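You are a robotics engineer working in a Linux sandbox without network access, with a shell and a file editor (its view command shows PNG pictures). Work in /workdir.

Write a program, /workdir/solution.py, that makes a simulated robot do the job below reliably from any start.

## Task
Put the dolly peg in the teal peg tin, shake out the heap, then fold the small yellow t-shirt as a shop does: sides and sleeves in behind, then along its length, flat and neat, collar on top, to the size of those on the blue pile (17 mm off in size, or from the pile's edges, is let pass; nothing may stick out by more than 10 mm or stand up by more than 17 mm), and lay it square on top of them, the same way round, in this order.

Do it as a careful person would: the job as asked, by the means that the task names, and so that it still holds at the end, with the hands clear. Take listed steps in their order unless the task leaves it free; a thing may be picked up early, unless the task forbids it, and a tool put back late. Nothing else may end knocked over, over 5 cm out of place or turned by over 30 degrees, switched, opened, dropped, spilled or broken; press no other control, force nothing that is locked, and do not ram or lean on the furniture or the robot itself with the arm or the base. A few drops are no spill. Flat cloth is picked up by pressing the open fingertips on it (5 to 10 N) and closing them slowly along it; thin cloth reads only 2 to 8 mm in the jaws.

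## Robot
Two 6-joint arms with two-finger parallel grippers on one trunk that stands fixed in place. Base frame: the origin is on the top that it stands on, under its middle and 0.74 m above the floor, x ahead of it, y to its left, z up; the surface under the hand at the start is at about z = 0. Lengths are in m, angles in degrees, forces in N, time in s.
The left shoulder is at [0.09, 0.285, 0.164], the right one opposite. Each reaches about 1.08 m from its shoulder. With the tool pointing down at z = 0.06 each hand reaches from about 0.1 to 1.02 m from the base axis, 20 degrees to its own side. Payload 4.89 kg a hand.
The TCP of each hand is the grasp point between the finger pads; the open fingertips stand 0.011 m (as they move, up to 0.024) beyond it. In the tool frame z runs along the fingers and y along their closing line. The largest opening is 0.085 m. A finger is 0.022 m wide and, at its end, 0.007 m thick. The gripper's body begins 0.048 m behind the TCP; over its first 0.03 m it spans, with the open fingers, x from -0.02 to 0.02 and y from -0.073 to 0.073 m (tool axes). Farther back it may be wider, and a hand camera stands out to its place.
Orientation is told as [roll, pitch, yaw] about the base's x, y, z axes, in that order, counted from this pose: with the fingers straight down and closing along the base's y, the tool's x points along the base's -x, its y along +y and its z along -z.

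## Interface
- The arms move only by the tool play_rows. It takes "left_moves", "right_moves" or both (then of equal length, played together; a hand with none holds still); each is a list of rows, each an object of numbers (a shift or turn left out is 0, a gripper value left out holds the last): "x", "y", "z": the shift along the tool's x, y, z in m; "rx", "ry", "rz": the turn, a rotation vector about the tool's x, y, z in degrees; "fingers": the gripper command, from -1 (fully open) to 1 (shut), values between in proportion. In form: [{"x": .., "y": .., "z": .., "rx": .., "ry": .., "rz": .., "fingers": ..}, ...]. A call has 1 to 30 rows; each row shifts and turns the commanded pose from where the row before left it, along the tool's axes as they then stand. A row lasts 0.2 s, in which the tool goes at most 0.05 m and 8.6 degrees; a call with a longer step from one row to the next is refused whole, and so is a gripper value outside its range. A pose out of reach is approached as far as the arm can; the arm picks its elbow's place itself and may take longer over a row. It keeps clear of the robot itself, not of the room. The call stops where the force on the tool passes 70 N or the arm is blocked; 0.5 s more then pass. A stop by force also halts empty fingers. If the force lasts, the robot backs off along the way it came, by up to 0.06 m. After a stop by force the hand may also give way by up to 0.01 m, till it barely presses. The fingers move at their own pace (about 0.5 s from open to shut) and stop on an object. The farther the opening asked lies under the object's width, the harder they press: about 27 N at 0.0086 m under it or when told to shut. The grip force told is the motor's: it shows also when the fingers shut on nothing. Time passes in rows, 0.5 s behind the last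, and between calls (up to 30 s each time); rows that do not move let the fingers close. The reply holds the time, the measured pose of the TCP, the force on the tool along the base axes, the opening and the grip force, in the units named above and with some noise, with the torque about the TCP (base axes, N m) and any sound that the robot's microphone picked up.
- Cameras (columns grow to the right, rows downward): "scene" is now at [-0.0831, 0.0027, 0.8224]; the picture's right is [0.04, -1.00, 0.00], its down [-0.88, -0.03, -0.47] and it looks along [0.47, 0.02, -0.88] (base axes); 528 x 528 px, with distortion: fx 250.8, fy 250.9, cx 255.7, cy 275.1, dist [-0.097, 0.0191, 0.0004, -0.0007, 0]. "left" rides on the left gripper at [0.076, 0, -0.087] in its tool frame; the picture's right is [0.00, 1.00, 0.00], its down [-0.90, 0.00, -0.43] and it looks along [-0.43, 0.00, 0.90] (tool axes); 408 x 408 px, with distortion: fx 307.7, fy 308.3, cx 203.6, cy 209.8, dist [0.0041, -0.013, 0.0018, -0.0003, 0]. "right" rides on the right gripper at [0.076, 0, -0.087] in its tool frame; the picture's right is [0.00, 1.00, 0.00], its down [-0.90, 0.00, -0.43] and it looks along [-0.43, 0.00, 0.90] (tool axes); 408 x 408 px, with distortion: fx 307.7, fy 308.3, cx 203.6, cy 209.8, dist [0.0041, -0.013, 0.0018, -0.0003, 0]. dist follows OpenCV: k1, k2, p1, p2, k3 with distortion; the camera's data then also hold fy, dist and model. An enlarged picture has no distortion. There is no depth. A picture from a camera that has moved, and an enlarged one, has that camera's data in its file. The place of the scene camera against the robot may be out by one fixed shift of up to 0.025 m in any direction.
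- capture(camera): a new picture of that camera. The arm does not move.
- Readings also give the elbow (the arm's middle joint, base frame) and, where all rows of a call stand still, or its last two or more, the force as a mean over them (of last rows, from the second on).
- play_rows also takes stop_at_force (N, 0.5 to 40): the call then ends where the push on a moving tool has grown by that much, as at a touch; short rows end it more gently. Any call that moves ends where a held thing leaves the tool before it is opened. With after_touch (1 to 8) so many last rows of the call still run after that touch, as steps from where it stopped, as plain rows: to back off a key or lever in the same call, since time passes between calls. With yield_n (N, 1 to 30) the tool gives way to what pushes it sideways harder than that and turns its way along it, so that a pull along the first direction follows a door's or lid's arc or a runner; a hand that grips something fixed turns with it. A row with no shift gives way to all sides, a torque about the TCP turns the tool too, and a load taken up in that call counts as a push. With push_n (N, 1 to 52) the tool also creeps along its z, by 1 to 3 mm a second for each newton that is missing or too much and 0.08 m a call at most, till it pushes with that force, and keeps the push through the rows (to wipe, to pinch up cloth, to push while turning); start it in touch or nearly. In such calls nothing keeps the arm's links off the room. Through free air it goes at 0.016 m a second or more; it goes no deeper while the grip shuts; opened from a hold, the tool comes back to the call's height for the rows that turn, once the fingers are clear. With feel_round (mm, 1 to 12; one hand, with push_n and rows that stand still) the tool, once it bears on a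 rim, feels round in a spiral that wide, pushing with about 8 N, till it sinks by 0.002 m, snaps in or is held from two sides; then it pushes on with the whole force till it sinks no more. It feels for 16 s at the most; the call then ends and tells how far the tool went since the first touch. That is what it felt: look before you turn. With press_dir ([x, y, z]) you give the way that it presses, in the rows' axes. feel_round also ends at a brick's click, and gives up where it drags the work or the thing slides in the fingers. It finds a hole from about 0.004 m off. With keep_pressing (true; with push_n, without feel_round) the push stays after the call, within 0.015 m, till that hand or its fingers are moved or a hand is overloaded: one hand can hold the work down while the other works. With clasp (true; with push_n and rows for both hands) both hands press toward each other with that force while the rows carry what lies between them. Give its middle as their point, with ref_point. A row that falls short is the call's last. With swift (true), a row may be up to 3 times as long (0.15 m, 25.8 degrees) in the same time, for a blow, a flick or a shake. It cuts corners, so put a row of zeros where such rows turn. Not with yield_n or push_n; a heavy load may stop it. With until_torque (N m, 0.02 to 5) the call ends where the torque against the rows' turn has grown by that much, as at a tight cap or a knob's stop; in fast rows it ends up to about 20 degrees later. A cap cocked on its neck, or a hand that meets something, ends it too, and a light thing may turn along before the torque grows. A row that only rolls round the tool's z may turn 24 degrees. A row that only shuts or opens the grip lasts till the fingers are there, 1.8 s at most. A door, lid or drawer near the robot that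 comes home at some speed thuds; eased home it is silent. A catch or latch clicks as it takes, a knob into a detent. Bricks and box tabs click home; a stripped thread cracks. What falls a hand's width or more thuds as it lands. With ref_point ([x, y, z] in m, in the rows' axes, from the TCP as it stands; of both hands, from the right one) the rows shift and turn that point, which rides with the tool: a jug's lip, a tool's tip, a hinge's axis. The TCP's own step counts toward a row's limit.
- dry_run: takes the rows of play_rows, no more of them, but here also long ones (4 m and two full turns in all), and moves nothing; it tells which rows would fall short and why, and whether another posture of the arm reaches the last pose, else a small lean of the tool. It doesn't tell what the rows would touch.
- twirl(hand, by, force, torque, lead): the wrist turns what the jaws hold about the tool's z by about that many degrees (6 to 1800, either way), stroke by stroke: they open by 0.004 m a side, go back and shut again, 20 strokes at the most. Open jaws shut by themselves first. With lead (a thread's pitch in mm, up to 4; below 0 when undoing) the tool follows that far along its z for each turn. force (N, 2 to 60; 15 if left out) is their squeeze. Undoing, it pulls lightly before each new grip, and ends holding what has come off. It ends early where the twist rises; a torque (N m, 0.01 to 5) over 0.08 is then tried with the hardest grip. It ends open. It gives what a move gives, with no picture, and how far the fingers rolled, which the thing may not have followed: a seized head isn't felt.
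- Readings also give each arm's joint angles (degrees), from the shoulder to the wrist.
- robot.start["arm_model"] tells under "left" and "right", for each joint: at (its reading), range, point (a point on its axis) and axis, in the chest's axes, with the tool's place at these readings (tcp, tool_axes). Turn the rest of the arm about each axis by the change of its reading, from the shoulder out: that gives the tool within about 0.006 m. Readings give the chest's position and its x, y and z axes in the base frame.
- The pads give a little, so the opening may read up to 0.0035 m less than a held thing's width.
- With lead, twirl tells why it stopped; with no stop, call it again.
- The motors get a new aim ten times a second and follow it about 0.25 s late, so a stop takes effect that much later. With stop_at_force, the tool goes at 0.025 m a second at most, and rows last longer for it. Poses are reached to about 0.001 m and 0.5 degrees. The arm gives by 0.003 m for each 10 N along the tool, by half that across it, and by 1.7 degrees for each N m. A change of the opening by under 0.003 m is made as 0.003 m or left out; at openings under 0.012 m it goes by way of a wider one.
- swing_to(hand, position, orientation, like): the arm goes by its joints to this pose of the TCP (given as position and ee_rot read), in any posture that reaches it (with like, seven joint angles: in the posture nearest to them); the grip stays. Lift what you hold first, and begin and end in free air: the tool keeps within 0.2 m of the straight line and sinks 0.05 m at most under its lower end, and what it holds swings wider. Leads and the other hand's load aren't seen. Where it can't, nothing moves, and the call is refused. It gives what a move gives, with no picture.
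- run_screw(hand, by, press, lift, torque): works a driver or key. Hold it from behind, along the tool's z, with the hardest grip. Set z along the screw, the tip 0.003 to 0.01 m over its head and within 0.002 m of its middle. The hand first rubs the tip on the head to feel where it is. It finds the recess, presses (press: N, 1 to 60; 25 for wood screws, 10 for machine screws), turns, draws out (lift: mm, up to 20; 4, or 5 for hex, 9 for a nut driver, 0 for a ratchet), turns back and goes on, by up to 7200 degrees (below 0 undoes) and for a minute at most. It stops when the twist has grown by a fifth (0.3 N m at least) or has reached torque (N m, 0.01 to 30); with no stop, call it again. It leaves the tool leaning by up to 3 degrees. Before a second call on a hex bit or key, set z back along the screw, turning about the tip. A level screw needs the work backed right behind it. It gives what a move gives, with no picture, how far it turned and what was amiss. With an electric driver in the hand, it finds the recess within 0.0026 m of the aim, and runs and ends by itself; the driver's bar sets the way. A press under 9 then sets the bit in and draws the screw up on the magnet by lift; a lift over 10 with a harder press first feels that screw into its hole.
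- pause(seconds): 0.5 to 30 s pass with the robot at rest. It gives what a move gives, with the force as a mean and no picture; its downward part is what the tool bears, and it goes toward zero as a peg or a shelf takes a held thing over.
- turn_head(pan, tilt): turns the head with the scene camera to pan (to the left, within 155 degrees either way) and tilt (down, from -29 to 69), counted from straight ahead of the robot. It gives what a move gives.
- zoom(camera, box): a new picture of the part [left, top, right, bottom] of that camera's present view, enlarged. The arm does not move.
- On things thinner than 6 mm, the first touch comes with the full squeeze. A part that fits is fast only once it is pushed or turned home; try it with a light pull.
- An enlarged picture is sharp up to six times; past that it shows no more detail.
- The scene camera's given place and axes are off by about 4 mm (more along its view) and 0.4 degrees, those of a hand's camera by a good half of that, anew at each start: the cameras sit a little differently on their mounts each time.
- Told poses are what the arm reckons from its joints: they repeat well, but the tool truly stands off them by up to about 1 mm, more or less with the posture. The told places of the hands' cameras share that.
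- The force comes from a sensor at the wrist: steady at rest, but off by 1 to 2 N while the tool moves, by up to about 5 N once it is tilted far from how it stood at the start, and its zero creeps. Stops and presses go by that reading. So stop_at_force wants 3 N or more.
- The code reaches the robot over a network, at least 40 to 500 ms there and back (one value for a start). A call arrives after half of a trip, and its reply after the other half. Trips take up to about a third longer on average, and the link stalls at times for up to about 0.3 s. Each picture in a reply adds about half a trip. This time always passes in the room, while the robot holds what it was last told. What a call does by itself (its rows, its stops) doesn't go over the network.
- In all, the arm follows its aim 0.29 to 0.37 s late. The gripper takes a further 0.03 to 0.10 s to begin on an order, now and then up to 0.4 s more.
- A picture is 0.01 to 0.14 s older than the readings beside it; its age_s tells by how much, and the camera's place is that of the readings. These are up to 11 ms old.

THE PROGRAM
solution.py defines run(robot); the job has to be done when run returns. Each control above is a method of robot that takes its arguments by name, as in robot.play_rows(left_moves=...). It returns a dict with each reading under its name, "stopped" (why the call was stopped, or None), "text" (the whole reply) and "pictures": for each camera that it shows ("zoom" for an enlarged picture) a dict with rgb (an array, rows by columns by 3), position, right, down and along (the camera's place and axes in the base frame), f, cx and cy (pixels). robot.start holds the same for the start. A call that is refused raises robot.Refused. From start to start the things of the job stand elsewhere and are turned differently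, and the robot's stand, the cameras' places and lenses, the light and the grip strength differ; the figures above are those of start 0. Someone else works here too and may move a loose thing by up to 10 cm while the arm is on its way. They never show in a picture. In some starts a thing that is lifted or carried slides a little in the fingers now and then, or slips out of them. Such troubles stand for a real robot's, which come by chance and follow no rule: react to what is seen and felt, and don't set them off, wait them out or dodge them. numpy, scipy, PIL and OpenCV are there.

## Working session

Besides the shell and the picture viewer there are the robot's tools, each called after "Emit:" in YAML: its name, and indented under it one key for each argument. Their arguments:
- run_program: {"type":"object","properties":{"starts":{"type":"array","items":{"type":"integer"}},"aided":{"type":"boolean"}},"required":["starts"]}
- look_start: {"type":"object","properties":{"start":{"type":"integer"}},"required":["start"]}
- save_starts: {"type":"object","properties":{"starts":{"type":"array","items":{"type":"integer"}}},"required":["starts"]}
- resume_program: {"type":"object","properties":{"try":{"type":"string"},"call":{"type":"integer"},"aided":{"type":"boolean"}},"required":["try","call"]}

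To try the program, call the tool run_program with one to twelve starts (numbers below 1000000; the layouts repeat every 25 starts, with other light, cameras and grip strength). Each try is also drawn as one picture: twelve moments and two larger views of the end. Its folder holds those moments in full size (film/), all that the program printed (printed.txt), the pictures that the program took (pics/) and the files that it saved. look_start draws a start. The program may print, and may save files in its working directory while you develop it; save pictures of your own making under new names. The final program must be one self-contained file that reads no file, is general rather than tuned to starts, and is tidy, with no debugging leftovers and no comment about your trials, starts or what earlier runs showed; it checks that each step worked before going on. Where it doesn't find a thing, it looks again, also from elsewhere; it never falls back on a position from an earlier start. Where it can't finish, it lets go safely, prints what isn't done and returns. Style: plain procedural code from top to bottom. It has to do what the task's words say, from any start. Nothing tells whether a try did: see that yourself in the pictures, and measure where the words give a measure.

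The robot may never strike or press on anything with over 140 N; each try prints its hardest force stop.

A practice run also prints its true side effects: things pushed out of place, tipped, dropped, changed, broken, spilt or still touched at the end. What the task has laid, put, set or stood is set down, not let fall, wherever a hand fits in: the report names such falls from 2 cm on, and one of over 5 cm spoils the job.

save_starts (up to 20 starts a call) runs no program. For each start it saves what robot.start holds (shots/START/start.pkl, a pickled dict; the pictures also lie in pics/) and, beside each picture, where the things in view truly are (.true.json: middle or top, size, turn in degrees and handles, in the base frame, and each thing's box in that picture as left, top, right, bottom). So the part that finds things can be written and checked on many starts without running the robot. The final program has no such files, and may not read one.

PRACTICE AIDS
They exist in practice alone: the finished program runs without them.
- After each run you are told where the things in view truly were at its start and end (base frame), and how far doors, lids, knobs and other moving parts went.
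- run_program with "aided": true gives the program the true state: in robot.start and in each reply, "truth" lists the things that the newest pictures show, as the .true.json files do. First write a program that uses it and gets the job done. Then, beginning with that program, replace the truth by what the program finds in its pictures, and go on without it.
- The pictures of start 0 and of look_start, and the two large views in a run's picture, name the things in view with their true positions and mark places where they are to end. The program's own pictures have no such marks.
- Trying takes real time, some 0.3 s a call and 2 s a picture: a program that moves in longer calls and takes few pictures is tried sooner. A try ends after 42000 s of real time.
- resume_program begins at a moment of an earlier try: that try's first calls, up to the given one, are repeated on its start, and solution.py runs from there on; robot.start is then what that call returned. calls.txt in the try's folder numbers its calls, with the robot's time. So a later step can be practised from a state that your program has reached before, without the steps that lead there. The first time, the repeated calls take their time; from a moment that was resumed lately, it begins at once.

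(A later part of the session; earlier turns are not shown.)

```bash
cd /workdir && cat p5_peg.py dev.py e.py
```

```text
# ---------------------------------------------------------------- the peg

PEG_LENGTH, PEG_WIDTH = 0.099, 0.016
TIN_SIZE, TIN_HEIGHT = np.array([0.075, 0.135]), 0.04
TIN = rim(TIN_SIZE / 2 * [(1, 1), (-1, 1), (-1, -1), (1, -1)])
NEAR_VIEWS = (((0.06, -0.13), 0.4, -10), ((0.08, -0.06), 0.42, -22), ((0.06, -0.2), 0.4, -10), ((0.2, -0.2), 0.55, 0))


def patches(mask, least):
    """The places of the cells of each patch of the mask that has at least that area."""
    labels, _ = ndimage.label(mask)
    return [to_xy(np.argwhere(labels == 1 + k)) for k in np.nonzero(np.bincount(labels.ravel())[1:] * CELL ** 2 > least)[0]]


def wood_patches(pic, z, brightness, least):
    bg, gr, light = ratios(top_view(pic, z))
    wood = ndimage.binary_opening((bg < 0.87) & (bg > 0.5) & (gr < 1.0) & (light > brightness))
    return patches(ndimage.binary_closing(wood, iterations=2), least)


def teal_places(pic):
    bg, gr, light = ratios(top_view(pic, 0.7 * TIN_HEIGHT))
    teal = ndimage.binary_opening((gr > 1.4) & (bg < 1.12) & (bg > 0.75) & (light > 0.05), iterations=2)
    return np.vstack(patches(teal, 0.0004) + [np.zeros((0, 2))])


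def find_peg(pic):
    """Middle and direction of the peg; its size in the picture tells whether it lies on the table or on something."""
    for brightness in (0.4, 0.55, 0.7):
        found = []
        for z, doubt in ((PEG_WIDTH / 2, 0), (PILE_TOP + PEG_WIDTH / 2, 0.006)):
            for points in wood_patches(pic, z, brightness, 0.0007):
                middle, size, angle = cv2.minAreaRect(points.astype(np.float32))
                miss = np.sort(size) + CELL - [PEG_WIDTH, PEG_LENGTH]
                if np.abs(miss).max() < 0.01 and len(points) * CELL ** 2 > 0.65 * size[0] * size[1]:
                    found.append((abs(miss[1]) + doubt, np.r_[middle, z], angle + 90 * (size[1] > size[0])))
        if found:
            return min(found, key=lambda f: f[0])[1:]
    return None


def find_tin(pic):
    """Pose of the tin: its middle and the direction of its length that points to the robot's left."""
    teal = teal_places(pic)
    if len(teal) * CELL ** 2 < 0.004:
        return None
    pose, good = find_pose(TIN, rim(cv2.convexHull(teal.astype(np.float32))[:, 0].astype(float)), np.ones(len(TIN[0])))
    say('   tin', pose.round(3), good.mean().round(2))
    return np.r_[pose[:2], pose[2] % 180] if good.mean() > 0.5 else None


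def share_within(tin, points, margin):
    return (np.abs(on_shirt(tin, points)) < TIN_SIZE / 2 + margin).all(1).mean() if len(points) else 0


def look_for_peg(robot):
    """The tin and the peg; no peg, if it lies in the tin."""
    for view in NEAR_VIEWS:
        travel(robot, {'right': viewpoint(*view)})
        pic = picture(robot, 'right')
        kept(pic, 'near')
        tin = find_tin(pic)
        if tin is None:
            continue
        if any(share_within(tin, points, 0) > 0.95 for points in wood_patches(pic, 0.012, 0.15, 0.0005)):
            return tin, None
        peg = find_peg(pic)
        if peg:
            return tin, peg
    raise Trouble('the peg or its tin is nowhere to be seen')


def carried(grip, rest):
    """The peg's way: out from the mast and the table's edge, and round."""
    out = varied(grip, [max(grip[0], rest[0]) + 0.04, (grip[1] + rest[1]) / 2], 0.11, width=0)
    return [varied(grip, z=0.1, width=0), out, varied(rest, z=0.1, width=0)]


def plan_for_peg(robot, peg, tin):
    """Stances that hold the peg level on the table and in the tin; the hand leans along it, clear of the robot."""
    along = peg[1] + 180 * (heading(peg[1]) @ [1, -0.3] < 0)
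    for pitch, offset in ((22, 0.012), (22, 0.02), (10, 0.02), (0, 0.022), (32, 0.026)):
        grips = [leaning(peg[0][:2] + offset * heading(yaw), peg[0][2] - 0.003 + 0.0002 * abs(roll), yaw, pitch, roll, 0.036)
                 for yaw in (along, along + 180) for roll in (0, 10, -10, 18)]
        rests = [leaning(tin[:2] + offset * heading(yaw), 0.009, yaw, pitch, roll, 0)
                 for yaw in (tin[2], tin[2] + 180) for roll in (0, 10, -10, 18)]
        for grip in grips:
            if in_reach(robot, {'right': [varied(grip, z=0.11), grip]}):
                for rest in rests:
                    if in_reach(robot, {'right': carried(grip, rest) + [rest]}):
                        say('PLAN', pitch, offset, grip.round(3).tolist(), rest.round(3).tolist())
                        return grip, rest, offset
    raise Trouble('the hand cannot reach the peg and the tin')


def holds_peg():
    return NOW['reply']['right_finger_force'] > 5 and 0.005 < opening('right') < PEG_WIDTH + 0.006


def take_peg(robot, peg, tin):
    """Follows the peg till it lies still under the hand, and grips it."""
    for attempt in range(3):
        grip, rest, offset = plan_for_peg(robot, peg, tin)
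        travel(robot, {'right': varied(grip, z=grip[2] + 0.1)})
        expected, peg = peg, find_peg(picture(robot, 'right'))
        say('hover', expected, peg)
        if not peg:
            break
        if np.linalg.norm(peg[0] - expected[0]) < 0.01 and abs(wrapped(2 * (peg[1] - expected[1]))) < 12:
            grip[:3] += peg[0] - expected[0]
            move(robot, {'right': [varied(grip, z=max(grip[2], TIN_HEIGHT) + 0.01)]})
            move(robot, {'right': [grip]}, stop_at_force=5)
            move(robot, {'right': [varied(standing('right'), width=0)]})
            if holds_peg():
                return grip, rest, offset
            break
    raise Trouble('the peg is not in the fingers')


def allow_for_slide(pic, rest, offset):
    """The stance shifted by as much as the end of the peg shows it to have slid in the fingers."""
    hand = standing('right')
    line = np.r_[hand[:2], bearing(-np.cross(tool_axes(hand)[:, 1], [0, 0, -1]))]
    uv = on_shirt(line, np.vstack(wood_patches(pic, hand[2] + 0.003, 0.15, 0.00004) + [np.zeros((0, 2))]))
    reach = uv[np.abs(uv[:, 0]) < 0.009, 1]
    slide = reach.max() - PEG_LENGTH / 2 - offset if len(reach) else 0
    say('slide %.3f' % slide, line.round(3))
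    return varied(rest, rest[:2] + np.clip(slide, -0.06, 0.025) * heading(line[2]))


def set_peg_down(robot, rest, anyway):
    """Lowers the peg till it is there or touches something, and lets it go if it is there."""
    move(robot, {'right': [varied(rest, z=0.07, width=0)]})
    move(robot, {'right': [varied(rest, width=0)]}, stop_at_force=3)
    free = varied(standing('right'), width=0.028)
    if anyway or free[2] < rest[2] + 0.01:
        move(robot, {'right': [free, free, varied(free, z=0.11)]}, step=0.025)


def carry_peg(robot, tin, grip, rest, offset):
    """Lays the held peg in the tin; where the tin has gone or the peg does not go in, it is laid back."""
    move(robot, {'right': carried(grip, rest)}, step=0.03)
    pic = picture(robot, 'right')
    kept(pic, 'overtin')
    if share_within(tin, teal_places(pic), 0.012) > 0.93:
        set_peg_down(robot, allow_for_slide(pic, rest, offset), False)
    if holds_peg():
        move(robot, {'right': [varied(standing('right'), z=0.1)] + carried(grip, rest)[1::-1]}, step=0.03)
        set_peg_down(robot, allow_for_slide(picture(robot, 'right'), grip, offset), True)


def put_peg_away(robot):
    for attempt in range(7):
        tin, peg = look_for_peg(robot)
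        if not peg:
            return
        try:
            carry_peg(robot, tin, *take_peg(robot, peg, tin))
        except Trouble as e:
            say('TROUBLE', e)
            if holds_peg():
                set_peg_down(robot, varied(standing('right'), z=0.006), True)
    raise Trouble('the peg is not in the tin')


import time, traceback
LOG = open("log.txt", "w")
VAR = {}
def say(*a):
    print(*a, file=LOG, flush=True)
def start_id(robot):
    T = {0: (0.5716, 0.3984), 1: (0.6022, 0.3664), 2: (0.5525, 0.3899), 3: (0.5689, 0.2973), 4: (0.5522, 0.4323), 5: (0.4442, 0.4156), 6: (0.453, 0.4144), 7: (0.4917, 0.3953), 8: (0.623, 0.4898), 9: (0.5048, 0.3463), 10: (0.4682, 0.3079), 11: (0.4797, 0.2914), 12: (0.5465, 0.4235), 13: (0.5829, 0.4362), 14: (0.4909, 0.4503), 15: (0.5563, 0.3829), 16: (0.5777, 0.3779), 17: (0.5999, 0.4415), 18: (0.5291, 0.3607), 19: (0.5954, 0.5124), 20: (0.6386, 0.4717), 21: (0.4813, 0.377), 22: (0.536, 0.4711), 23: (0.5924, 0.4736), 24: (0.4971, 0.3382)}
    p = robot.start['left_position']
    return min(T, key=lambda k: abs(T[k][0] - p[0]) + abs(T[k][1] - p[1]))
def truth(word):
    return [t for t in NOW['reply'].get('truth', []) if word in t['name']]
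def tr():
    NOW['truth'] = NOW['reply'].get('truth')
    for t in truth('yellow'):
        say('   TRUTH', {k: v for k, v in t.items() if k not in ('name', 'box')})
def trace(r, hands):
    say('  t=%.1f' % r['time_s'], *['%s %s %s w=%.4f F=%s' % (h[0], r[h + '_position'], [round(a) for a in r[h + '_ee_rot']], r[h + '_grip_width'], r[h + '_ft_force']) for h in hands], (r['stopped'] or '')[:200],
        *[l[:300] for l in r['text'].split('\n') if not l.startswith(('time_s', 'left_', 'right_', 'chest', 'head pan', 'left joints', 'right joints', 'stopped'))])
COUNT = [0]
def store(pic, zoom, kind):
    import pickle
    COUNT[0] += 1
    pickle.dump(dict(pic=pic, zoom=zoom, kind=kind, truth=NOW.get('truth')), open('d%02d_%s.pkl' % (COUNT[0], kind), 'wb'))
def keep(name, img, marks=(), pose=None, good=None, shape=None):
    shape = SHIRT if shape is None else shape
    im = np.ascontiguousarray(img[..., ::-1])
    for p in marks:
        cv2.circle(im, tuple(int(v) for v in to_cell(p[:2])[::-1]), 4, (0, 0, 255), 1)
    COUNT[0] += 1
    say('KEEP', COUNT[0], name)
    if pose is not None:
        for p, g in list(zip(on_table(pose, shape[0]), np.ones(len(shape[0])) if good is None else good))[::3]:
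            i, j = np.clip(np.round(to_cell(p)).astype(int), 0, 678); im[i, j] = (0, int(200 * g), int(255 * (1 - g)))
    cv2.imwrite('v%02d_%s.png' % (COUNT[0], name), im[::-1, ::-1])
def snap(robot, name):
    a, b = standing('left'), standing('right')
    p = (a[:3] + b[:3]) / 2 - [0, 0, 0.1 if a[2] > 0.2 else 0]
    z = close_up(robot, 'scene', robot.start['pictures']['scene'], p, 0.6 if name == 'hang' else 0.45)
    COUNT[0] += 1
    cv2.imwrite('s%02d_%s.png' % (COUNT[0], name), z['rgb'][..., ::-1])
def kept(pic, name):
    COUNT[0] += 1
    cv2.imwrite('z%02d_%s.png' % (COUNT[0], name), pic['rgb'][..., ::-1])
    store(pic, None, name)
def kept_relief(h, name):
    COUNT[0] += 1
    im = cv2.applyColorMap(np.clip(np.nan_to_num(h) / 0.05 * 255, 0, 255).astype('u1'), cv2.COLORMAP_JET) * np.isfinite(h)[..., None]
    cv2.imwrite('z%02d_%sH.png' % (COUNT[0], name), im.astype('u1')[::-1, ::-1])


# ---------------------------------------------------------------- the job

def let_go(robot):
    """Lowers what the hands hold onto the free part of the table and opens them."""
    shut = {hand: standing(hand) for hand in HANDS if opening(hand) < 0.015}
    if shut:
        middle = np.mean([s[:3] for s in shut.values()], 0)
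        shift = (AIRY - middle[:2]) * (middle[2] > 0.1)
        ways = {hand: [varied(s, s[:2] + shift, z, width=width) for z, width in ((s[2], 0), (min(s[2], 0.03), 0), (min(s[2], 0.03), 0.05))] for hand, s in shut.items()}
        for way in (ways, {hand: [varied(s, width=0.05)] for hand, s in shut.items()}):
            try:
                return move(robot, way)
            except Trouble:
                pass


def report(pose, mask, name):
    e = edges_of(pose, mask, np.arange(0.04, 0.42, 0.04))
    uv = on_shirt(pose, outline(mask))
    say('PROFILE', name, np.round(pose, 3).tolist(), 'lo', np.round(e[:, 0] * 1000), 'hi', np.round(e[:, 1] * 1000), 'v', np.round(uv[:, 1].min() * 1000), np.round(uv[:, 1].max() * 1000))


def examine(robot, shape, pose, name, z=0.004, base=0.0, hand='left'):
    """Looks closely at the cloth that should lie as the shape; gives its pose, its mask and its heights."""
    middle, size = on_table(pose, (shape[0].max(0) + shape[0].min(0)) / 2), np.ptp(shape[0], axis=0).max() + 0.09
    zoom, white = look_at(robot, hand, middle, size, base + z)
    view = top_view(zoom, base + z)
    mask = shirt_mask(view, white)
    found, good, score = fitted(shape, mask)
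    if abs(wrapped(found[2] - pose[2])) > 30:
        found, good = settle_pose(shape, rim(outline(mask)), pose)
    say('SEEN', name, 'score %.2f' % score, 'misfit %.3f' % misfit(shape, found, mask), 'off', np.round(on_shirt(pose, found[:2]), 3), round(wrapped(found[2] - pose[2]), 1))
    keep(name, view, pose=found if hand == 'left' else pose, good=good, shape=shape); kept(dict(zoom, white=white), name); report(found if hand == 'left' else pose, mask, name)
    other = look_at(robot, hand, middle, size, base + z, 0.3 * size * SIDE[hand])[0]
    store(other, None, name + 'B')
    box = ndimage.find_objects(mask.astype(int))[0]
    heights = relief([zoom, other], to_xy(np.stack(np.mgrid[box], -1)), base)
    heights[~ndimage.binary_erosion(mask, iterations=3)[box]] = np.nan
    say('RELIEF', name, np.nanpercentile(heights, [5, 50, 95, 99.5, 100]).round(3), 'known %.2f' % (np.isfinite(heights).sum() / mask.sum()))
    kept_relief(heights, name)
    return found, mask, heights


def open_up(robot, heaped):
    """Works on the shirt till it lies open and flat, front up; gives its pose, mask and room, and a side that lies free."""
    opened = setbacks = 0
    while NOW['reply']['time_s'] < VAR['cap'] + 30:
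        try:
            if heaped or setbacks > 1:
                late('hoist')
                hoist(robot)
            released = [standing(hand)[:2] for hand in HANDS]
            pic, mask, room = survey(robot)
            heaped = area(mask) < 0.02
            if heaped:
                continue
            if 'left' not in NOW['mount']:
                true_camera(robot, pic, mask)
            pose, good, score = fitted(SHIRT, mask)
            side = 0 if setbacks == 1 else side_to_take(pose, good, score, mask)
            p = parts(good, side or 1)
            say('FIT', np.round(pose, 3).tolist(), 'score %.2f area %.4f' % (score, area(mask)), side, {n: round(g, 2) for n, g in p.items()})
            keep('fit', top_view(pic), pose=pose, good=good)
            if not side:
                store(pic, None, 'fit')
                late('spread')
                spread(robot, mask, room, farthest(corners_of(mask), room, released))
            else:
                zoom = close_up(robot, 'left', pic, np.r_[on_table(pose, (0, 0.04)), 0], 0.2)
                store(pic, zoom, 'fit')
                front = front_shows(zoom, pose)
                if opened and front and area(mask) > 0.115 and min(parts(good, side).values()) > max(0.8 - 0.12 * opened, 0.3):
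                    return *examine(robot, SHIRT, pose, 'open')[:2], room, side
                late('open')
                lay_open(robot, pose, mask, room, side, not front)
                opened += 1
            setbacks = 0
        except Trouble as e:
            say('TROUBLE', e)
            let_go(robot)
            setbacks += 1
    raise SystemExit('late')


def late(name):
    if NOW['reply']['time_s'] > VAR['cap']:
        raise SystemExit('late')
    say('==', name)


def fold_up(robot, pose, mask, room, side):
    """Folds the open shirt, and makes sure of each fold before the next."""
    say('== first', side)
    pose = fold_first_side(robot, pose, mask, room, side)
    pose, mask, heights = examine(robot, FOLDED_ONCE[-side], pose, 'once')
    widths = np.ptp(edges_of(pose, mask, np.arange(0.26, 0.41, 0.02)), axis=1)
    say('WIDTHS', widths.round(3))
    if not np.all(np.abs(widths - 0.245) < 0.024) or misfit(FOLDED_ONCE[-side], pose, mask) > 0.045:
        raise Trouble('the first side does not lie flat')
    say('== second')
    fold_second_side(robot, pose, mask, side)
    pose, mask, heights = examine(robot, STRIP, pose, 'strip', 0.008)
    if misfit(STRIP, pose, mask) > 0.03:
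        raise Trouble('the second side does not lie flat')
    say('== hem')
    fold_hem_up(robot, pose, mask)
    return pose


def pat(robot, pile):
    for u in (0.07, 0, -0.07):
        s = stance(on_table(pile, (u, 0.205)), PILE_TOP + 0.045, 0, 0.02, (-10, -15))
        travel(robot, {'right': s}, 0.1) if u > 0 else move(robot, {'right': [s]})
        move(robot, {'right': [varied(s, z=PILE_TOP)]}, stop_at_force=6)
        robot.pause(seconds=1)
        move(robot, {'right': [s]})


def run(robot):
    heard(robot.start)
    k = start_id(robot); say('key', k, time.time())
    VAR.update(w3=(0.034, 0.044)[k % 2], curl=(0, 12)[k % 2], w4=(0.046, 0.054)[k // 2 % 2], early=(0.012, 0.004)[k // 4 % 2], pitch=(1, 0.7)[k % 3 == 0], pat=k % 4 in (0, 3), cap=300)
    say(VAR)
    try:
        put_peg_away(robot)
        heaped = True
        while True:
            try:
                lie = open_up(robot, heaped)
                heaped = False
                pose = fold_up(robot, *lie)
                pile = find_pile(robot)
                say('== pile', pile.round(4), truth('blue'))
                pose, mask, heights = examine(robot, PACKET, pose, 'packet', 0.014)
                heaped = True
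                lay_on_pile(robot, pose, mask, pile)
                examine(robot, PACKET, pile, 'end', 0.014, PILE_TOP, 'right')
                if VAR['pat']:
                    pat(robot, pile)
                    examine(robot, PACKET, pile, 'endpat', 0.014, PILE_TOP, 'right')
                    break
                say('== done')
                if k % 4 == 1:
                    break
                hoist(robot)
                say('== pile', find_pile(robot).round(4), truth('blue'))
                break
            except Trouble as e:
                say('FAILED', e); print('FAILED', str(e)[:100])
                let_go(robot)
        travel(robot, {})
    except (Trouble, robot.Refused, SystemExit) as e:
        say('FAILED', e); print('FAILED', str(e)[:100])
    except Exception:
        say(traceback.format_exc()); print('CRASH')
    say(time.time())
```

```bash
cd /workdir && cat vm.py tmp/fin.py tmp/tr.py; cat ghost.py; cat mock.py | head -120; cat tmp/t.py; ls runs | tail -14; ls runs/027_start13
```

```text
import sys,glob,cv2,numpy as np
# vm.py run regex scale [starts]   one row per start of the kept pictures whose name matches
import re
run,pat,sc=sys.argv[1],sys.argv[2],float(sys.argv[3])
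num=lambda d:int(d.split('start')[-1].split('_')[0])
ds=sorted(glob.glob(f'runs/{run}_*'),key=num)
if len(sys.argv)>4: ds=[d for d in ds if str(num(d)) in sys.argv[4:]]
rows=[]
for d in ds:
    ims=[]
    for f in sorted(glob.glob(f'{d}/[vsz][0-9]*.png'),key=lambda f:int(re.findall(r'\d+',f.split('/')[-1])[0])):
        if not re.search(pat,f.split('/')[-1]): continue
        im=cv2.imread(f)
        if im.shape[:2]==(680,950): im=im[95:495,255:715] if 'end' not in f and 'pile' not in f else im[330:580,470:720]
        s=sc*400/im.shape[0]
        im=cv2.resize(im,None,fx=s,fy=s,interpolation=cv2.INTER_AREA if s<1 else cv2.INTER_CUBIC)[:int(sc*400)]
        cv2.putText(im,str(num(d))+' '+f.split('/')[-1][1:-4],(3,12),0,0.45,(0,0,255),1); ims.append(im)
    if ims: rows.append(ims)
lines=[[]]
for ims in rows:
    if lines[-1] and sum(i.shape[1] for i in lines[-1]+ims)>1990: lines.append([])
    for im in ims:
        if sum(i.shape[1] for i in lines[-1])+im.shape[1]>1990: lines.append([])
        lines[-1].append(im)
lines=[np.hstack(l) for l in lines if l]; W=max(l.shape[1] for l in lines)
out=np.vstack([np.pad(l,((0,0),(0,W-l.shape[1]),(0,0))) for l in lines]); cv2.imwrite('tmp/a.png',out); print(out.shape)
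import sys,glob,re,ast
num=lambda d:int(d.split('start')[-1].split('_')[0])
names=sys.argv[2].split(',')
for d in sorted(glob.glob(f'runs/{sys.argv[1]}_*'),key=num):
    L=open(d+'/log.txt').read().split('\n'); top=None
    for i,l in enumerate(L):
        if l.startswith('   TRUTH'): T=ast.literal_eval(l[9:])
        w=l.split()
        if w and w[0]=='PROFILE' and w[1] in names:
            p=re.sub(r' +nan| \.|\.(?=[ \]])','',l[l.index('lo'):]); p=re.sub(' +',' ',p); P=p
        if w and w[0]=='SEEN' and w[1] in names: S=' '.join(w[2:6])
        if w and w[0]=='RELIEF' and w[1] in names:
            print(num(d),w[1],S,P,'|',re.sub(' +',' ',l[l.index('['):]).replace('0.0','.0'),'true top %.3f'%(T['top_z']-0.042*('end' in w[1])))
import sys,os,glob,pickle,re,ast; sys.path.insert(0,'/workdir'); os.chdir('/workdir')
import numpy as np
num=lambda d:int(d.split('start')[-1].split('_')[0])
def H(a): return np.array([np.cos(np.radians(a)),np.sin(np.radians(a))])
def show(t,o,c,z0):
    F=np.array([H(c-90),-H(c)])
    f=lambda p:np.round(1000*np.r_[(np.array(p[:2])-o)@F.T,p[2]-z0]).astype(int).tolist()
    cs=sorted([f(p) for p in t['corners']],key=lambda p:(p[1]>120,p[0]))
    return 'neck %s corners %s hem %s top %d ctr %s'%(f(t['neck']),cs,sorted(f(p) for p in t['own_corners'][:2]),round(1000*(t['top_z']-z0)),f(t['centre']))
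for d in sorted(glob.glob(f'runs/{sys.argv[1]}_*'),key=num):
    L=open(d+'/log.txt').read()
    for f in sorted(glob.glob(d+'/d*.pkl')):
        name=f.split('_')[-1][:-4]
        if name not in sys.argv[2].split(','): continue
        T=pickle.load(open(f,'rb'))['truth']; t=[t for t in T if 'yellow' in t['name']][0]
        if 'end' in name:
            b=max([t for t in T if 'blue' in t['name']],key=lambda t:t['centre'][2]); c=b['yaw']+90
            print(num(d),name,show(t,np.array(b['centre'][:2])+0.1145*H(c),c,0.042))
        else:
            p=ast.literal_eval(re.findall(r'PROFILE %s (\[[^\]]+\])'%name,L)[-1])
            print(num(d),name,show(t,np.array(p[:2]),p[2],0))


def run(robot):
    """Dry runs only."""
    global in_reach
    heard(robot.start)
    VAR.update(w3=0.044, curl=12, w4=0.054, early=0.012, pitch=1)
    pile = find_pile(robot)
    pic, mask, room = survey(robot)
    class Done(Exception): pass
    tries = [0]
    reach = in_reach
    def counted(robot, ways):
        tries[0] += 1
        ok = reach(robot, ways)
        if ok:
            raise Done(np.round(ways['right'][-1][:2], 2).tolist())
        return ok
    in_reach = counted
    def attempt(name, f):
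        tries[0] = 0
        try:
            f()
        except Done as e:
            say('RES', name, 'ok after', tries[0], e)
        except (Trouble, robot.Refused) as e:
            say('RES', name, 'FAIL', tries[0], e)
    def drawn(shape, pose):
        m = np.zeros(MAP_SHAPE, np.uint8)
        cv2.fillPoly(m, [to_cell(on_table(pose, shape[0]))[:, ::-1].astype(np.int32)], 1)
        return m > 0
    targets = places(room, SPREAD[0][::6], (148, 142, 154, 135), 0.02, np.array([(0.15, LENGTH / 2)]))
    for spots in ({'left': np.array([0.47, -0.02]), 'right': np.array([0.55, -0.53])}, {'left': np.array([0.3, 0.1]), 'right': np.array([0.68, -0.15])}):
        attempt('spread', lambda: trail_out(robot, spots, [(t, on_table(t, (0, LENGTH / 2)), -frame_of(t)[0]) for t in targets], 0.29, 0.49, (5,)))
    t = targets[0] if targets else np.array([0.28, 0.08, 148])
    for side, c in ((1, t[2] - 50), (1, t[2] - 130)):
        mid = on_table(t, (0.1, LENGTH / 2))
        pose = np.r_[mid + LENGTH / 2 * heading(c), c]
        for side in (1, -1):
            for flip in (0, 1):
                attempt('open %s %d %d' % (pose.round(2), side, flip), lambda: lay_open(robot, pose, drawn(SHIRT, pose), room, side, flip))
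    for held in (1, -1):
        pose = places(room, SHIRT[0][held * SHIRT[0][:, 0] < 0.18][::6], (110, 100, 120, 90, 130, 80), 0.04, np.array([(0, LENGTH / 2)]))[0]
        attempt('reopen %s' % pose.round(2), lambda: lay_open(robot, pose, drawn(SHIRT, pose), room, -held, False))
        attempt('first %s %s' % (pose.round(2), -held), lambda: fold_first_side(robot, pose, drawn(SHIRT, pose), room, -held))
        ps = places(room, np.vstack([FOLDED_ONCE[held][0][::6], STRIP[0][::6] - [0, 0.03]]), (135, 125, 145, 115, 105), 0.025, STRIP[0][::6])
        for p in ps[:1]:
            attempt('  second %s' % p.round(2), lambda: fold_second_side(robot, p, drawn(FOLDED_ONCE[held], p), -held))
            attempt('  hem', lambda: fold_hem_up(robot, p, drawn(STRIP, p)))
            attempt('  pile', lambda: lay_on_pile(robot, p, drawn(PACKET, p), pile))
"""Kinematics-only stand-in: checks reach and row limits, draws scripted top views."""
import numpy as np, cv2, pickle, sys
from scipy.spatial.transform import Rotation as Rot
R0=np.diag([-1.,1,-1])
def arm(hand,p,R):
    s=1 if hand=='left' else -1
    W=p-0.242*R[:,2]-np.array([0.06,0.42*s,0.164])
    rho=np.hypot(W[0],W[1])
    if rho<0.135: return None
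    a=np.arctan2(W[1],W[0])+s*np.arcsin(0.127/rho)
    u=np.array([np.cos(a),np.sin(a),0]); n=np.array([-u[1],u[0],0])
    ax=np.cross(R[:,2],n); ax/=np.linalg.norm(ax)
    P=W-0.1*ax
    return np.hypot(P@u,P[2]), np.degrees(a)
class Mock:
    class Refused(Exception): pass
    def __init__(s,k,maps):
        s.start=pickle.load(open(f'shots/{k}/start.pkl','rb'))
        import json
        s.truth=json.load(open(f'shots/{k}/pics/000_scene.true.json'))['things']; s.start['truth']=s.truth
        s.p={h:np.array(s.start[h+'_position']) for h in ('left','right')}
        s.R={h:R0.copy() for h in s.p}; s.w={h:0.085 for h in s.p}; s.t=0; s.maps=maps; s.i=0; s.bad=0
    def reply(s,**kw):
        r=dict(stopped=None,text='',time_s=s.t,pictures={},truth=s.truth)
        for h in s.p:
            r[h+'_position']=[round(float(v),4) for v in s.p[h]]; r[h+'_ee_rot']=list(map(float,Rot.from_matrix(s.R[h]@R0).as_euler('xyz',degrees=True)))
            r[h+'_grip_width']=max(s.w[h],0.005); r[h+'_ft_force']=[0,0,0]; r[h+'_finger_force']=25.
        r.update(kw); return r
    def play_rows(s,left_moves=None,right_moves=None,**kw):
        rows={h:v for h,v in (('left',left_moves),('right',right_moves)) if v}
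        n={len(v) for v in rows.values()}; assert len(n)==1 and max(n)<=30,n
        k=3 if kw.get('swift') else 1; opened=False; worst={}
        for i in range(max(n)):
            for h,v in rows.items():
                r=v[i]; assert all(type(x) in (float,int) for x in r.values()),r
                d=np.array([r.get(c,0) for c in 'xyz']); w=np.array([r.get('r'+c,0) for c in 'xyz'])
                assert np.linalg.norm(d)<=0.05*k+1e-9 and np.linalg.norm(w)<=(24 if abs(w[0])+abs(w[1])<1e-9 else 8.6*k)+1e-9,r
                s.p[h]=s.p[h]+s.R[h]@d; s.R[h]=s.R[h]@Rot.from_rotvec(w,degrees=True).as_matrix()
                if 'fingers' in r:
                    new=(1-r['fingers'])/2*0.085; opened|=s.w[h]<0.002 and new>0.01; s.w[h]=new
                a=arm(h,s.p[h],s.R[h])
                if a is None or a[0]>0.81 or a[0]<0.13: worst[h]=('REACH',h,s.p[h].round(3),a)
                elif abs((np.degrees(np.arctan2(-s.R[h][1,0],-s.R[h][0,0]))-a[1]+180)%360-180)>165 and s.R[h][2,2]<-0.6: worst[h+'j']=('J6',h,s.p[h].round(3),a)
            Wl,Wr=(s.p[h]-0.242*s.R[h][:,2] for h in ('left','right'))
            if (Wl-Wr)[1]<0.1 and np.linalg.norm((Wl-Wr)[:2])<0.22 or (Wl-Wr)[1]<-0.1: worst['x']=('ARMS',s.p['left'].round(2),s.p['right'].round(2))
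        for v in worst.values(): print('!!',round(s.t,1),*v); s.bad+=1
        s.t+=0.2*max(n)+0.8; s.i+=opened
        return s.reply()
    def dry_run(s,**kw): return dict(text='every row is in reach',stopped=None,pictures={})
    def pause(s,seconds): s.t+=seconds; return s.reply()
    def turn_head(s,**kw): return s.reply()
    def cam(s,c):
        if c=='scene': return dict(s.start['pictures']['scene'])
        R=s.R[c]
        return dict(position=s.p[c]+R@[0.076,0,-0.087],right=R@[0,1,0],down=R@[-0.9025,0,-0.4307],along=R@[-0.4307,0,0.9025],f=307.7,cx=203.6,cy=209.8)
    def draw(s,p,n=408):
        v,u=np.mgrid[0:n,0:n]; d=p['along']+((u-p['cx'])/p['f'])[...,None]*p['right']+((v-p['cy'])/p['f'])[...,None]*p['down']
        X=p['position']+d*(-p['position'][2]/np.minimum(d[...,2],-1e-3))[...,None]
        m=s.maps[min(s.i,len(s.maps)-1)]
        p['rgb']=cv2.remap(m,((X[...,1]+0.75)/0.0015).astype('f4'),((X[...,0]+0.12)/0.0015).astype('f4'),1); return p
    def capture(s,camera):
        p=s.cam(camera); return s.reply(pictures={camera:p if camera=='scene' and s.i==0 else s.draw(p,528 if camera=='scene' else 408)})
    def zoom(s,camera,box):
        p=s.cam(camera); n=528 if camera=='scene' else 408; k=n/(box[2]-box[0]); p.pop('dist',None); p.pop('fy',None)
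        p.update(f=p['f']*k,cx=(p['cx']-box[0])*k,cy=(p['cy']-box[1])*k); return s.reply(pictures={'zoom':s.draw(p,n)})
def poly_map(poly):
    m=np.full((680,950,3),200,np.uint8)
    cv2.fillPoly(m,[((np.array(poly)-[-0.12,-0.75])/0.0015)[:,::-1].astype(np.int32)],(210,160,60)); return m
def saved(f): return np.ascontiguousarray(cv2.imread(f)[::-1,::-1,::-1])
import sys,os; sys.path.insert(0,'/workdir'); os.chdir('/workdir')
from mock import *
import solution as S
os.chdir('tmp')
def scene(poly):
    m=poly_map(poly); m[566:]=40
    cv2.fillPoly(m,[((np.array([(0.11,-0.3),(0.34,-0.3),(0.34,-0.1),(0.11,-0.1)])-[-0.12,-0.75])/0.0015)[:,::-1].astype(np.int32)],(90,130,190))
    cv2.fillPoly(m,[((np.array([(0.35,0.28),(0.6,0.28),(0.6,0.5),(0.35,0.5)])-[-0.12,-0.75])/0.0015)[:,::-1].astype(np.int32)],(150,125,90))
    return m
T=S.SHIRT[0]; P=np.array([0.41,0.2,110])
def clip(P,lo,hi,vmax=1): return S.on_table(P,np.c_[np.clip(T[:,0],lo,hi),np.minimum(T[:,1],vmax)])
def after(name,f):
    g=getattr(S,name)
    def h(robot,*a):
        r=g(robot,*a); robot.maps=[f(r,a)]; return r
    setattr(S,name,h)
if hasattr(S,'open_up'):
    after('hoist',lambda r,a:scene([(0.5,-0.27),(0.4,0.0),(0.6,0.02)]))
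    after('spread',lambda r,a:scene(clip(np.array([0.4,0.15,95.]),-0.1,1)))
    after('lay_open',lambda r,a:scene(clip(P,-1,1)))
    after('fold_first_side',lambda r,a:scene(S.on_table(r,S.FOLDED_ONCE[-a[3]][0])))
    after('fold_second_side',lambda r,a:scene(S.on_table(a[0],S.STRIP[0])))
    after('fold_hem_up',lambda r,a:scene(S.on_table(a[0],S.PACKET[0])))
    S.front_shows=lambda *a: True
    S.put_peg_away=lambda r:None
    S.find_pile=lambda r:np.array([0.33,-0.22,2.])
    after('lay_on_pile',lambda r,a:scene(S.on_table(a[2],S.PACKET[0])))
os.chdir('..')
for k in map(int,sys.argv[1:]):
    S.NOW['aim']={}
    M=Mock(k,[scene([(0.5,-0.27),(0.4,0.0),(0.6,0.02)])]); os.chdir('tmp'); S.run(M); os.chdir('..'); print(k,M.t,M.bad)
026_start8
026_start9
027_start12
027_start13
027_start14
027_start15
027_start16
027_start17
027_start18
027_start19
027_start20
027_start21
027_start22
027_start23
calls.txt
d02_near.pkl
d04_overtin.pkl
d06_near.pkl
d08_fit.pkl
d12_fit.pkl
d16_fit.pkl
d19_fit.pkl
d22_fit.pkl
d25_open.pkl
d26_openB.pkl
d31_once.pkl
d32_onceB.pkl
d37_strip.pkl
d38_stripB.pkl
d43_packet.pkl
d44_packetB.pkl
d49_end.pkl
d50_endB.pkl
film
film.png
log.txt
pics
printed.txt
s10_hang.png
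s14_hang.png
s17_hang.png
s20_hang.png
s28_hang.png
s34_pinched.png
s40_pinched.png
s46_carry.png
solution.py
v07_fit.png
v09_trail.png
v11_fit.png
v13_trail.png
v15_fit.png
v18_fit.png
v21_fit.png
v23_open.png
v29_once.png
v35_strip.png
v41_packet.png
v47_end.png
z01_near.png
z03_overtin.png
z05_near.png
z24_open.png
z27_openH.png
z30_once.png
z33_onceH.png
z36_strip.png
z39_stripH.png
z42_packet.png
z45_packetH.png
z48_end.png
z51_endH.png
```

```bash
cd /workdir && python3 tmp/fin.py 027 end,endpat; python3 tmp/tr.py 027 packet,end,endpat; cat tmp/pl2.py
```

```text
13 end score 0.78 misfit 0.034 lo [-92 -90 -89 -90 -93] hi [91 93 97 96 95] v 21.0 227.0 | [.011 .023 .038 .041 .066] known 0.88 true top 0.043
15 end score 0.71 misfit 0.039 lo [-91 -93 -95 -95 -97] hi [88 92 88 92 92] v 24.0 223.0 | [.015 .025 .041 .044 .068] known 0.85 true top 0.045
16 end score 0.66 misfit 0.026 lo [-85 -91 -93 -90 -90] hi [88 91 95 98 99] v 23.0 231.0 | [.018 .027 .038 .04 .041] known 0.86 true top 0.043
16 endpat score 0.64 misfit 0.033 lo [-86 -92 -93 -91 -87] hi [89 91 93 98 96] v 23.0 233.0 | [.018 .024 .036 .04 .04 ] known 0.87 true top 0.040
17 end score 0.63 misfit 0.024 lo [-82 -96 -95 -94 -93] hi [95 95 96 97 94] v 23.0 231.0 | [.013 .023 .032 .043 .058] known 0.88 true top 0.037
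18 end score 0.70 misfit 0.030 lo [-89 -91 -91 -93 -98] hi [101 95 94 94 93] v 23.0 223.0 | [.009 .02 .031 .033 .035] known 0.84 true top 0.044
19 end score 0.71 misfit 0.018 lo [-94 -97 -96 -94 -92 -81] hi [ 92 91 92 92 93 -28] v 19.0 237.0 | [.025 .032 .039 .042 .044] known 0.79 true top 0.037
20 end score 0.73 misfit 0.037 lo [ -86 -95 -99 -101 -104] hi [94 95 95 95 90] v 26.0 219.0 | [.018 .027 .039 .044 .07 ] known 0.89 true top 0.049
20 endpat score 0.68 misfit 0.033 lo [ -81 -101 -102 -102 -99] hi [97 97 95 93 90] v 25.0 223.0 | [.016 .024 .033 .035 .066] known 0.89 true top 0.040
21 end score 0.69 misfit 0.038 lo [-88 -87 -88 -90 -90] hi [91 93 96 96 99] v 18.0 211.0 | [.008 .023 .037 .058 .067] known 0.85 true top 0.046
22 end score 0.65 misfit 0.021 lo [-92 -93 -95 -96 -99] hi [98 97 97 97 98] v 17.0 224.0 | [.015 .028 .041 .043 .046] known 0.84 true top 0.039
23 end score 0.76 misfit 0.031 lo [-89 -91 -93 -94 -93] hi [92 92 92 96 96] v 19.0 224.0 | [.015 .029 .041 .044 .066] known 0.87 true top 0.042
13 packet neck [9, 12, 2] corners [[-93, 21, 9], [92, 17, 5], [-92, 219, 8], [92, 226, 12]] hem [[-34, 35, 20], [53, 45, 21]] top 37 ctr [1, 128, 12]
13 end neck [-13, 31, 7] corners [[-94, 38, 23], [89, 39, 14], [-98, 208, 2], [88, 230, 9]] hem [[-64, 42, 12], [30, 34, 6]] top 43 ctr [-6, 133, 15]
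15 packet neck [-1, 13, 2] corners [[-95, 28, 10], [96, 25, 11], [-95, 222, 11], [90, 223, 13]] hem [[-36, 33, 7], [23, 31, 8]] top 37 ctr [-1, 129, 12]
15 end neck [-1, 33, 20] corners [[-91, 24, 9], [88, 40, 10], [-99, 223, 8], [84, 206, 17]] hem [[-20, 36, 22], [37, 36, 9]] top 45 ctr [-6, 131, 15]
16 packet neck [-7, 10, 2] corners [[-92, 15, 8], [90, 24, 5], [-81, 225, 21], [89, 219, 5]] hem [[-29, 43, 10], [25, 33, 9]] top 42 ctr [-1, 129, 13]
16 end neck [12, 35, 12] corners [[-86, 30, 18], [88, 35, 26], [-88, 229, 14], [96, 211, 23]] hem [[-23, 40, 13], [25, 58, 14]] top 43 ctr [2, 135, 15]
16 endpat neck [9, 36, 12] corners [[-86, 28, 15], [89, 38, 24], [-87, 232, 13], [95, 214, 14]] hem [[-23, 40, 12], [24, 58, 14]] top 40 ctr [1, 136, 14]
17 packet neck [6, 14, 2] corners [[-92, 20, 5], [90, 19, 5], [-91, 228, 9], [93, 221, 33]] hem [[-22, 36, 17], [35, 35, 9]] top 38 ctr [1, 129, 11]
17 end neck [-9, 36, 18] corners [[-85, 19, 7], [90, 36, 18], [-95, 227, 17], [89, 226, 10]] hem [[-34, 27, 12], [20, 31, 8]] top 37 ctr [-1, 133, 13]
18 packet neck [-12, 11, 2] corners [[-99, 10, 6], [95, 28, 2], [-87, 219, 15], [95, 225, 21]] hem [[-34, 25, 10], [42, 36, 7]] top 39 ctr [1, 126, 11]
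18 end neck [13, 35, 12] corners [[-93, 34, 1], [91, 32, 11], [-100, 214, 8], [84, 218, 16]] hem [[-42, 33, 10], [28, 31, 19]] top 44 ctr [-4, 130, 14]
19 packet neck [0, 10, 2] corners [[-88, 16, 3], [89, 20, 7], [-90, 229, 14], [78, 222, 17]] hem [[-47, 38, 10], [35, 35, 16]] top 37 ctr [-1, 130, 12]
19 end neck [-4, 35, 14] corners [[-97, 37, 10], [85, 35, 14], [-79, 232, 19], [90, 219, 2]] hem [[-41, 35, 12], [42, 37, 20]] top 37 ctr [-3, 137, 13]
20 packet neck [-11, 12, 2] corners [[-93, 14, 13], [94, 30, 3], [-93, 221, 7], [89, 227, 18]] hem [[-37, 37, 10], [44, 36, 9]] top 38 ctr [2, 128, 12]
20 end neck [16, 39, 14] corners [[-91, 48, 32], [91, 42, 36], [-94, 210, 16], [90, 216, 14]] hem [[-41, 45, 16], [35, 49, 21]] top 49 ctr [-3, 133, 16]
20 endpat neck [14, 40, 15] corners [[-79, 37, 31], [93, 43, 32], [-102, 210, 15], [89, 221, 9]] hem [[-37, 43, 13], [34, 49, 21]] top 40 ctr [-4, 134, 14]
21 packet neck [0, 14, 2] corners [[-95, 24, 9], [96, 26, 8], [-89, 226, 15], [96, 227, 14]] hem [[-25, 32, 7], [35, 39, 9]] top 36 ctr [0, 130, 11]
21 end neck [2, 22, 15] corners [[-93, 37, 6], [85, 25, 14], [-95, 200, 12], [92, 212, 17]] hem [[-38, 33, 9], [25, 20, 19]] top 46 ctr [0, 124, 15]
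22 packet neck [-5, 10, 2] corners [[-92, 18, 4], [92, 20, 6], [-96, 220, 16], [91, 219, 29]] hem [[-30, 35, 12], [32, 38, 7]] top 37 ctr [-1, 128, 11]
22 end neck [8, 23, 8] corners [[-89, 29, 10], [93, 38, 21], [-101, 201, 17], [90, 212, 11]] hem [[-31, 28, 9], [28, 29, 7]] top 39 ctr [-2, 125, 14]
23 packet neck [-2, 11, 2] corners [[-91, 19, 6], [91, 20, 12], [-94, 222, 4], [91, 225, 8]] hem [[-31, 31, 8], [40, 33, 10]] top 36 ctr [0, 129, 11]
23 end neck [2, 27, 12] corners [[-90, 28, 7], [91, 41, 12], [-91, 223, 19], [93, 209, 11]] hem [[-36, 30, 11], [24, 38, 12]] top 42 ctr [0, 133, 14]
import sys,os,glob,pickle,json,re,ast; sys.path.insert(0,'/workdir'); os.chdir('/workdir')
import numpy as np, cv2, solution as S
from scipy import ndimage
def box(t,shrink=0):
    c=np.array(t['centre'][:2]); a=S.heading(t['yaw']); b=S.heading(t['yaw']+90); s=np.array(t['size'][:2])/2-shrink
    m=np.zeros(S.MAP_SHAPE,'u1'); cv2.fillPoly(m,[S.to_cell([c+i*s[0]*a+j*s[1]*b for i,j in ((1,1),(1,-1),(-1,-1),(-1,1))])[:,::-1].round().astype('i4')],1)
    return ndimage.binary_opening(m,np.hypot(*np.mgrid[-14:15,-14:15])<=14) if 'basket' in t['name'] else m>0
def sd(m): return (S.CELL*(ndimage.distance_transform_edt(~m)-ndimage.distance_transform_edt(m))).astype('f4')
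if not os.path.exists('tmp/exact.pkl'):
    old=pickle.load(open('tmp/rooms.pkl','rb')); out={}
    X=S.to_xy(np.stack(np.mgrid[0:680,0:950],-1))
    for k in old:
        T=json.load(open(f'shots/{k}/pics/000_scene.true.json'))['things']
        blue=[t for t in T if 'blue' in t['name']]
        if len(blue)<2:
            for f in glob.glob(f'runs/02*_start{k}/d*.pkl'):
                b=[t for t in pickle.load(open(f,'rb'))['truth'] or [] if 'blue' in t['name']]
                if len(b)>len(blue): blue=b
                if len(blue)==2: break
        things=np.any([box(t,0.004) for t in blue]+[box(t) for t in T if 'basket' in t['name']],0)|(np.hypot(X[...,0],X[...,1])<0.045)
        col=old[k][:,int(S.to_cell((0,0))[1])]; edge=S.to_xy((np.nonzero(col[400:]<0)[0][0]+400,0))[0]
        out[k]=(sd(things|(X[...,0]>edge)),sd(things),edge)
    pickle.dump(out,open('tmp/exact.pkl','wb'))
R=pickle.load(open('tmp/exact.pkl','rb'))
if __name__=='__main__':
  print([round(r[2],3) for r in R.values()])
  middles = np.stack(np.mgrid[0.36:0.62:0.005, -0.2:0.18:0.005], -1).reshape(-1, 2)
  for side in (1,-1):
    pts=S.FOLDED_ONCE[-side][0][::4]
    hp=np.array([(-.15,.026),(-.15,.066),(-.15,.39),(-.15,.435),(.265,.105),(.265,.135),(.175,.41),(.09,-.015),(-.09,-.015),(.09,.46),(-.09,.46)])*[side,1]
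    best={k:(-1,) for k in R}
    for a in (95,105,115,125,135,145,155):
        out=[]
        for k in sorted(R):
            necks, frame = middles + S.LENGTH / 2 * S.heading(a), S.frame_of((0, 0, a))
            clear = np.minimum(S.value_at(R[k][0], necks[:, None] + pts @ frame).min(1),S.value_at(R[k][1], necks[:, None] + hp @ frame).min(1))
            reach = np.linalg.norm(np.abs(necks[:, None] + S.STRIP[0][::6] @ frame) - [0.06, -0.42], axis=2).max(1)
            sc=np.minimum(clear,0.025)-0.2*np.maximum(reach-0.79,0); i=np.argmax(sc); out.append((clear[i],reach[i],*necks[i])); best[k]=max(best[k],(sc[i],clear[i],reach[i],a))
        o=np.array(out); print(side,a,'clear min %.3f q25 %.3f med %.3f'%(o[:,0].min(),*np.percentile(o[:,0],[25,50])),'reach med %.2f max %.2f'%(np.median(o[:,1]),o[:,1].max()),np.median(o[:,2:],0).round(2))
    print(side,' '.join('%d:%d/%.2f/%d'%(k,1000*b[1],b[2],b[3]) for k,b in sorted(best.items())))
```

```bash
cd /workdir && python3 vm.py 027 'z.*(packet|end|endH|packetH)\.png' 0.8 13 15 16 17 18 19 20 21 22 23
```

```text
(3200, 1278, 3)
```

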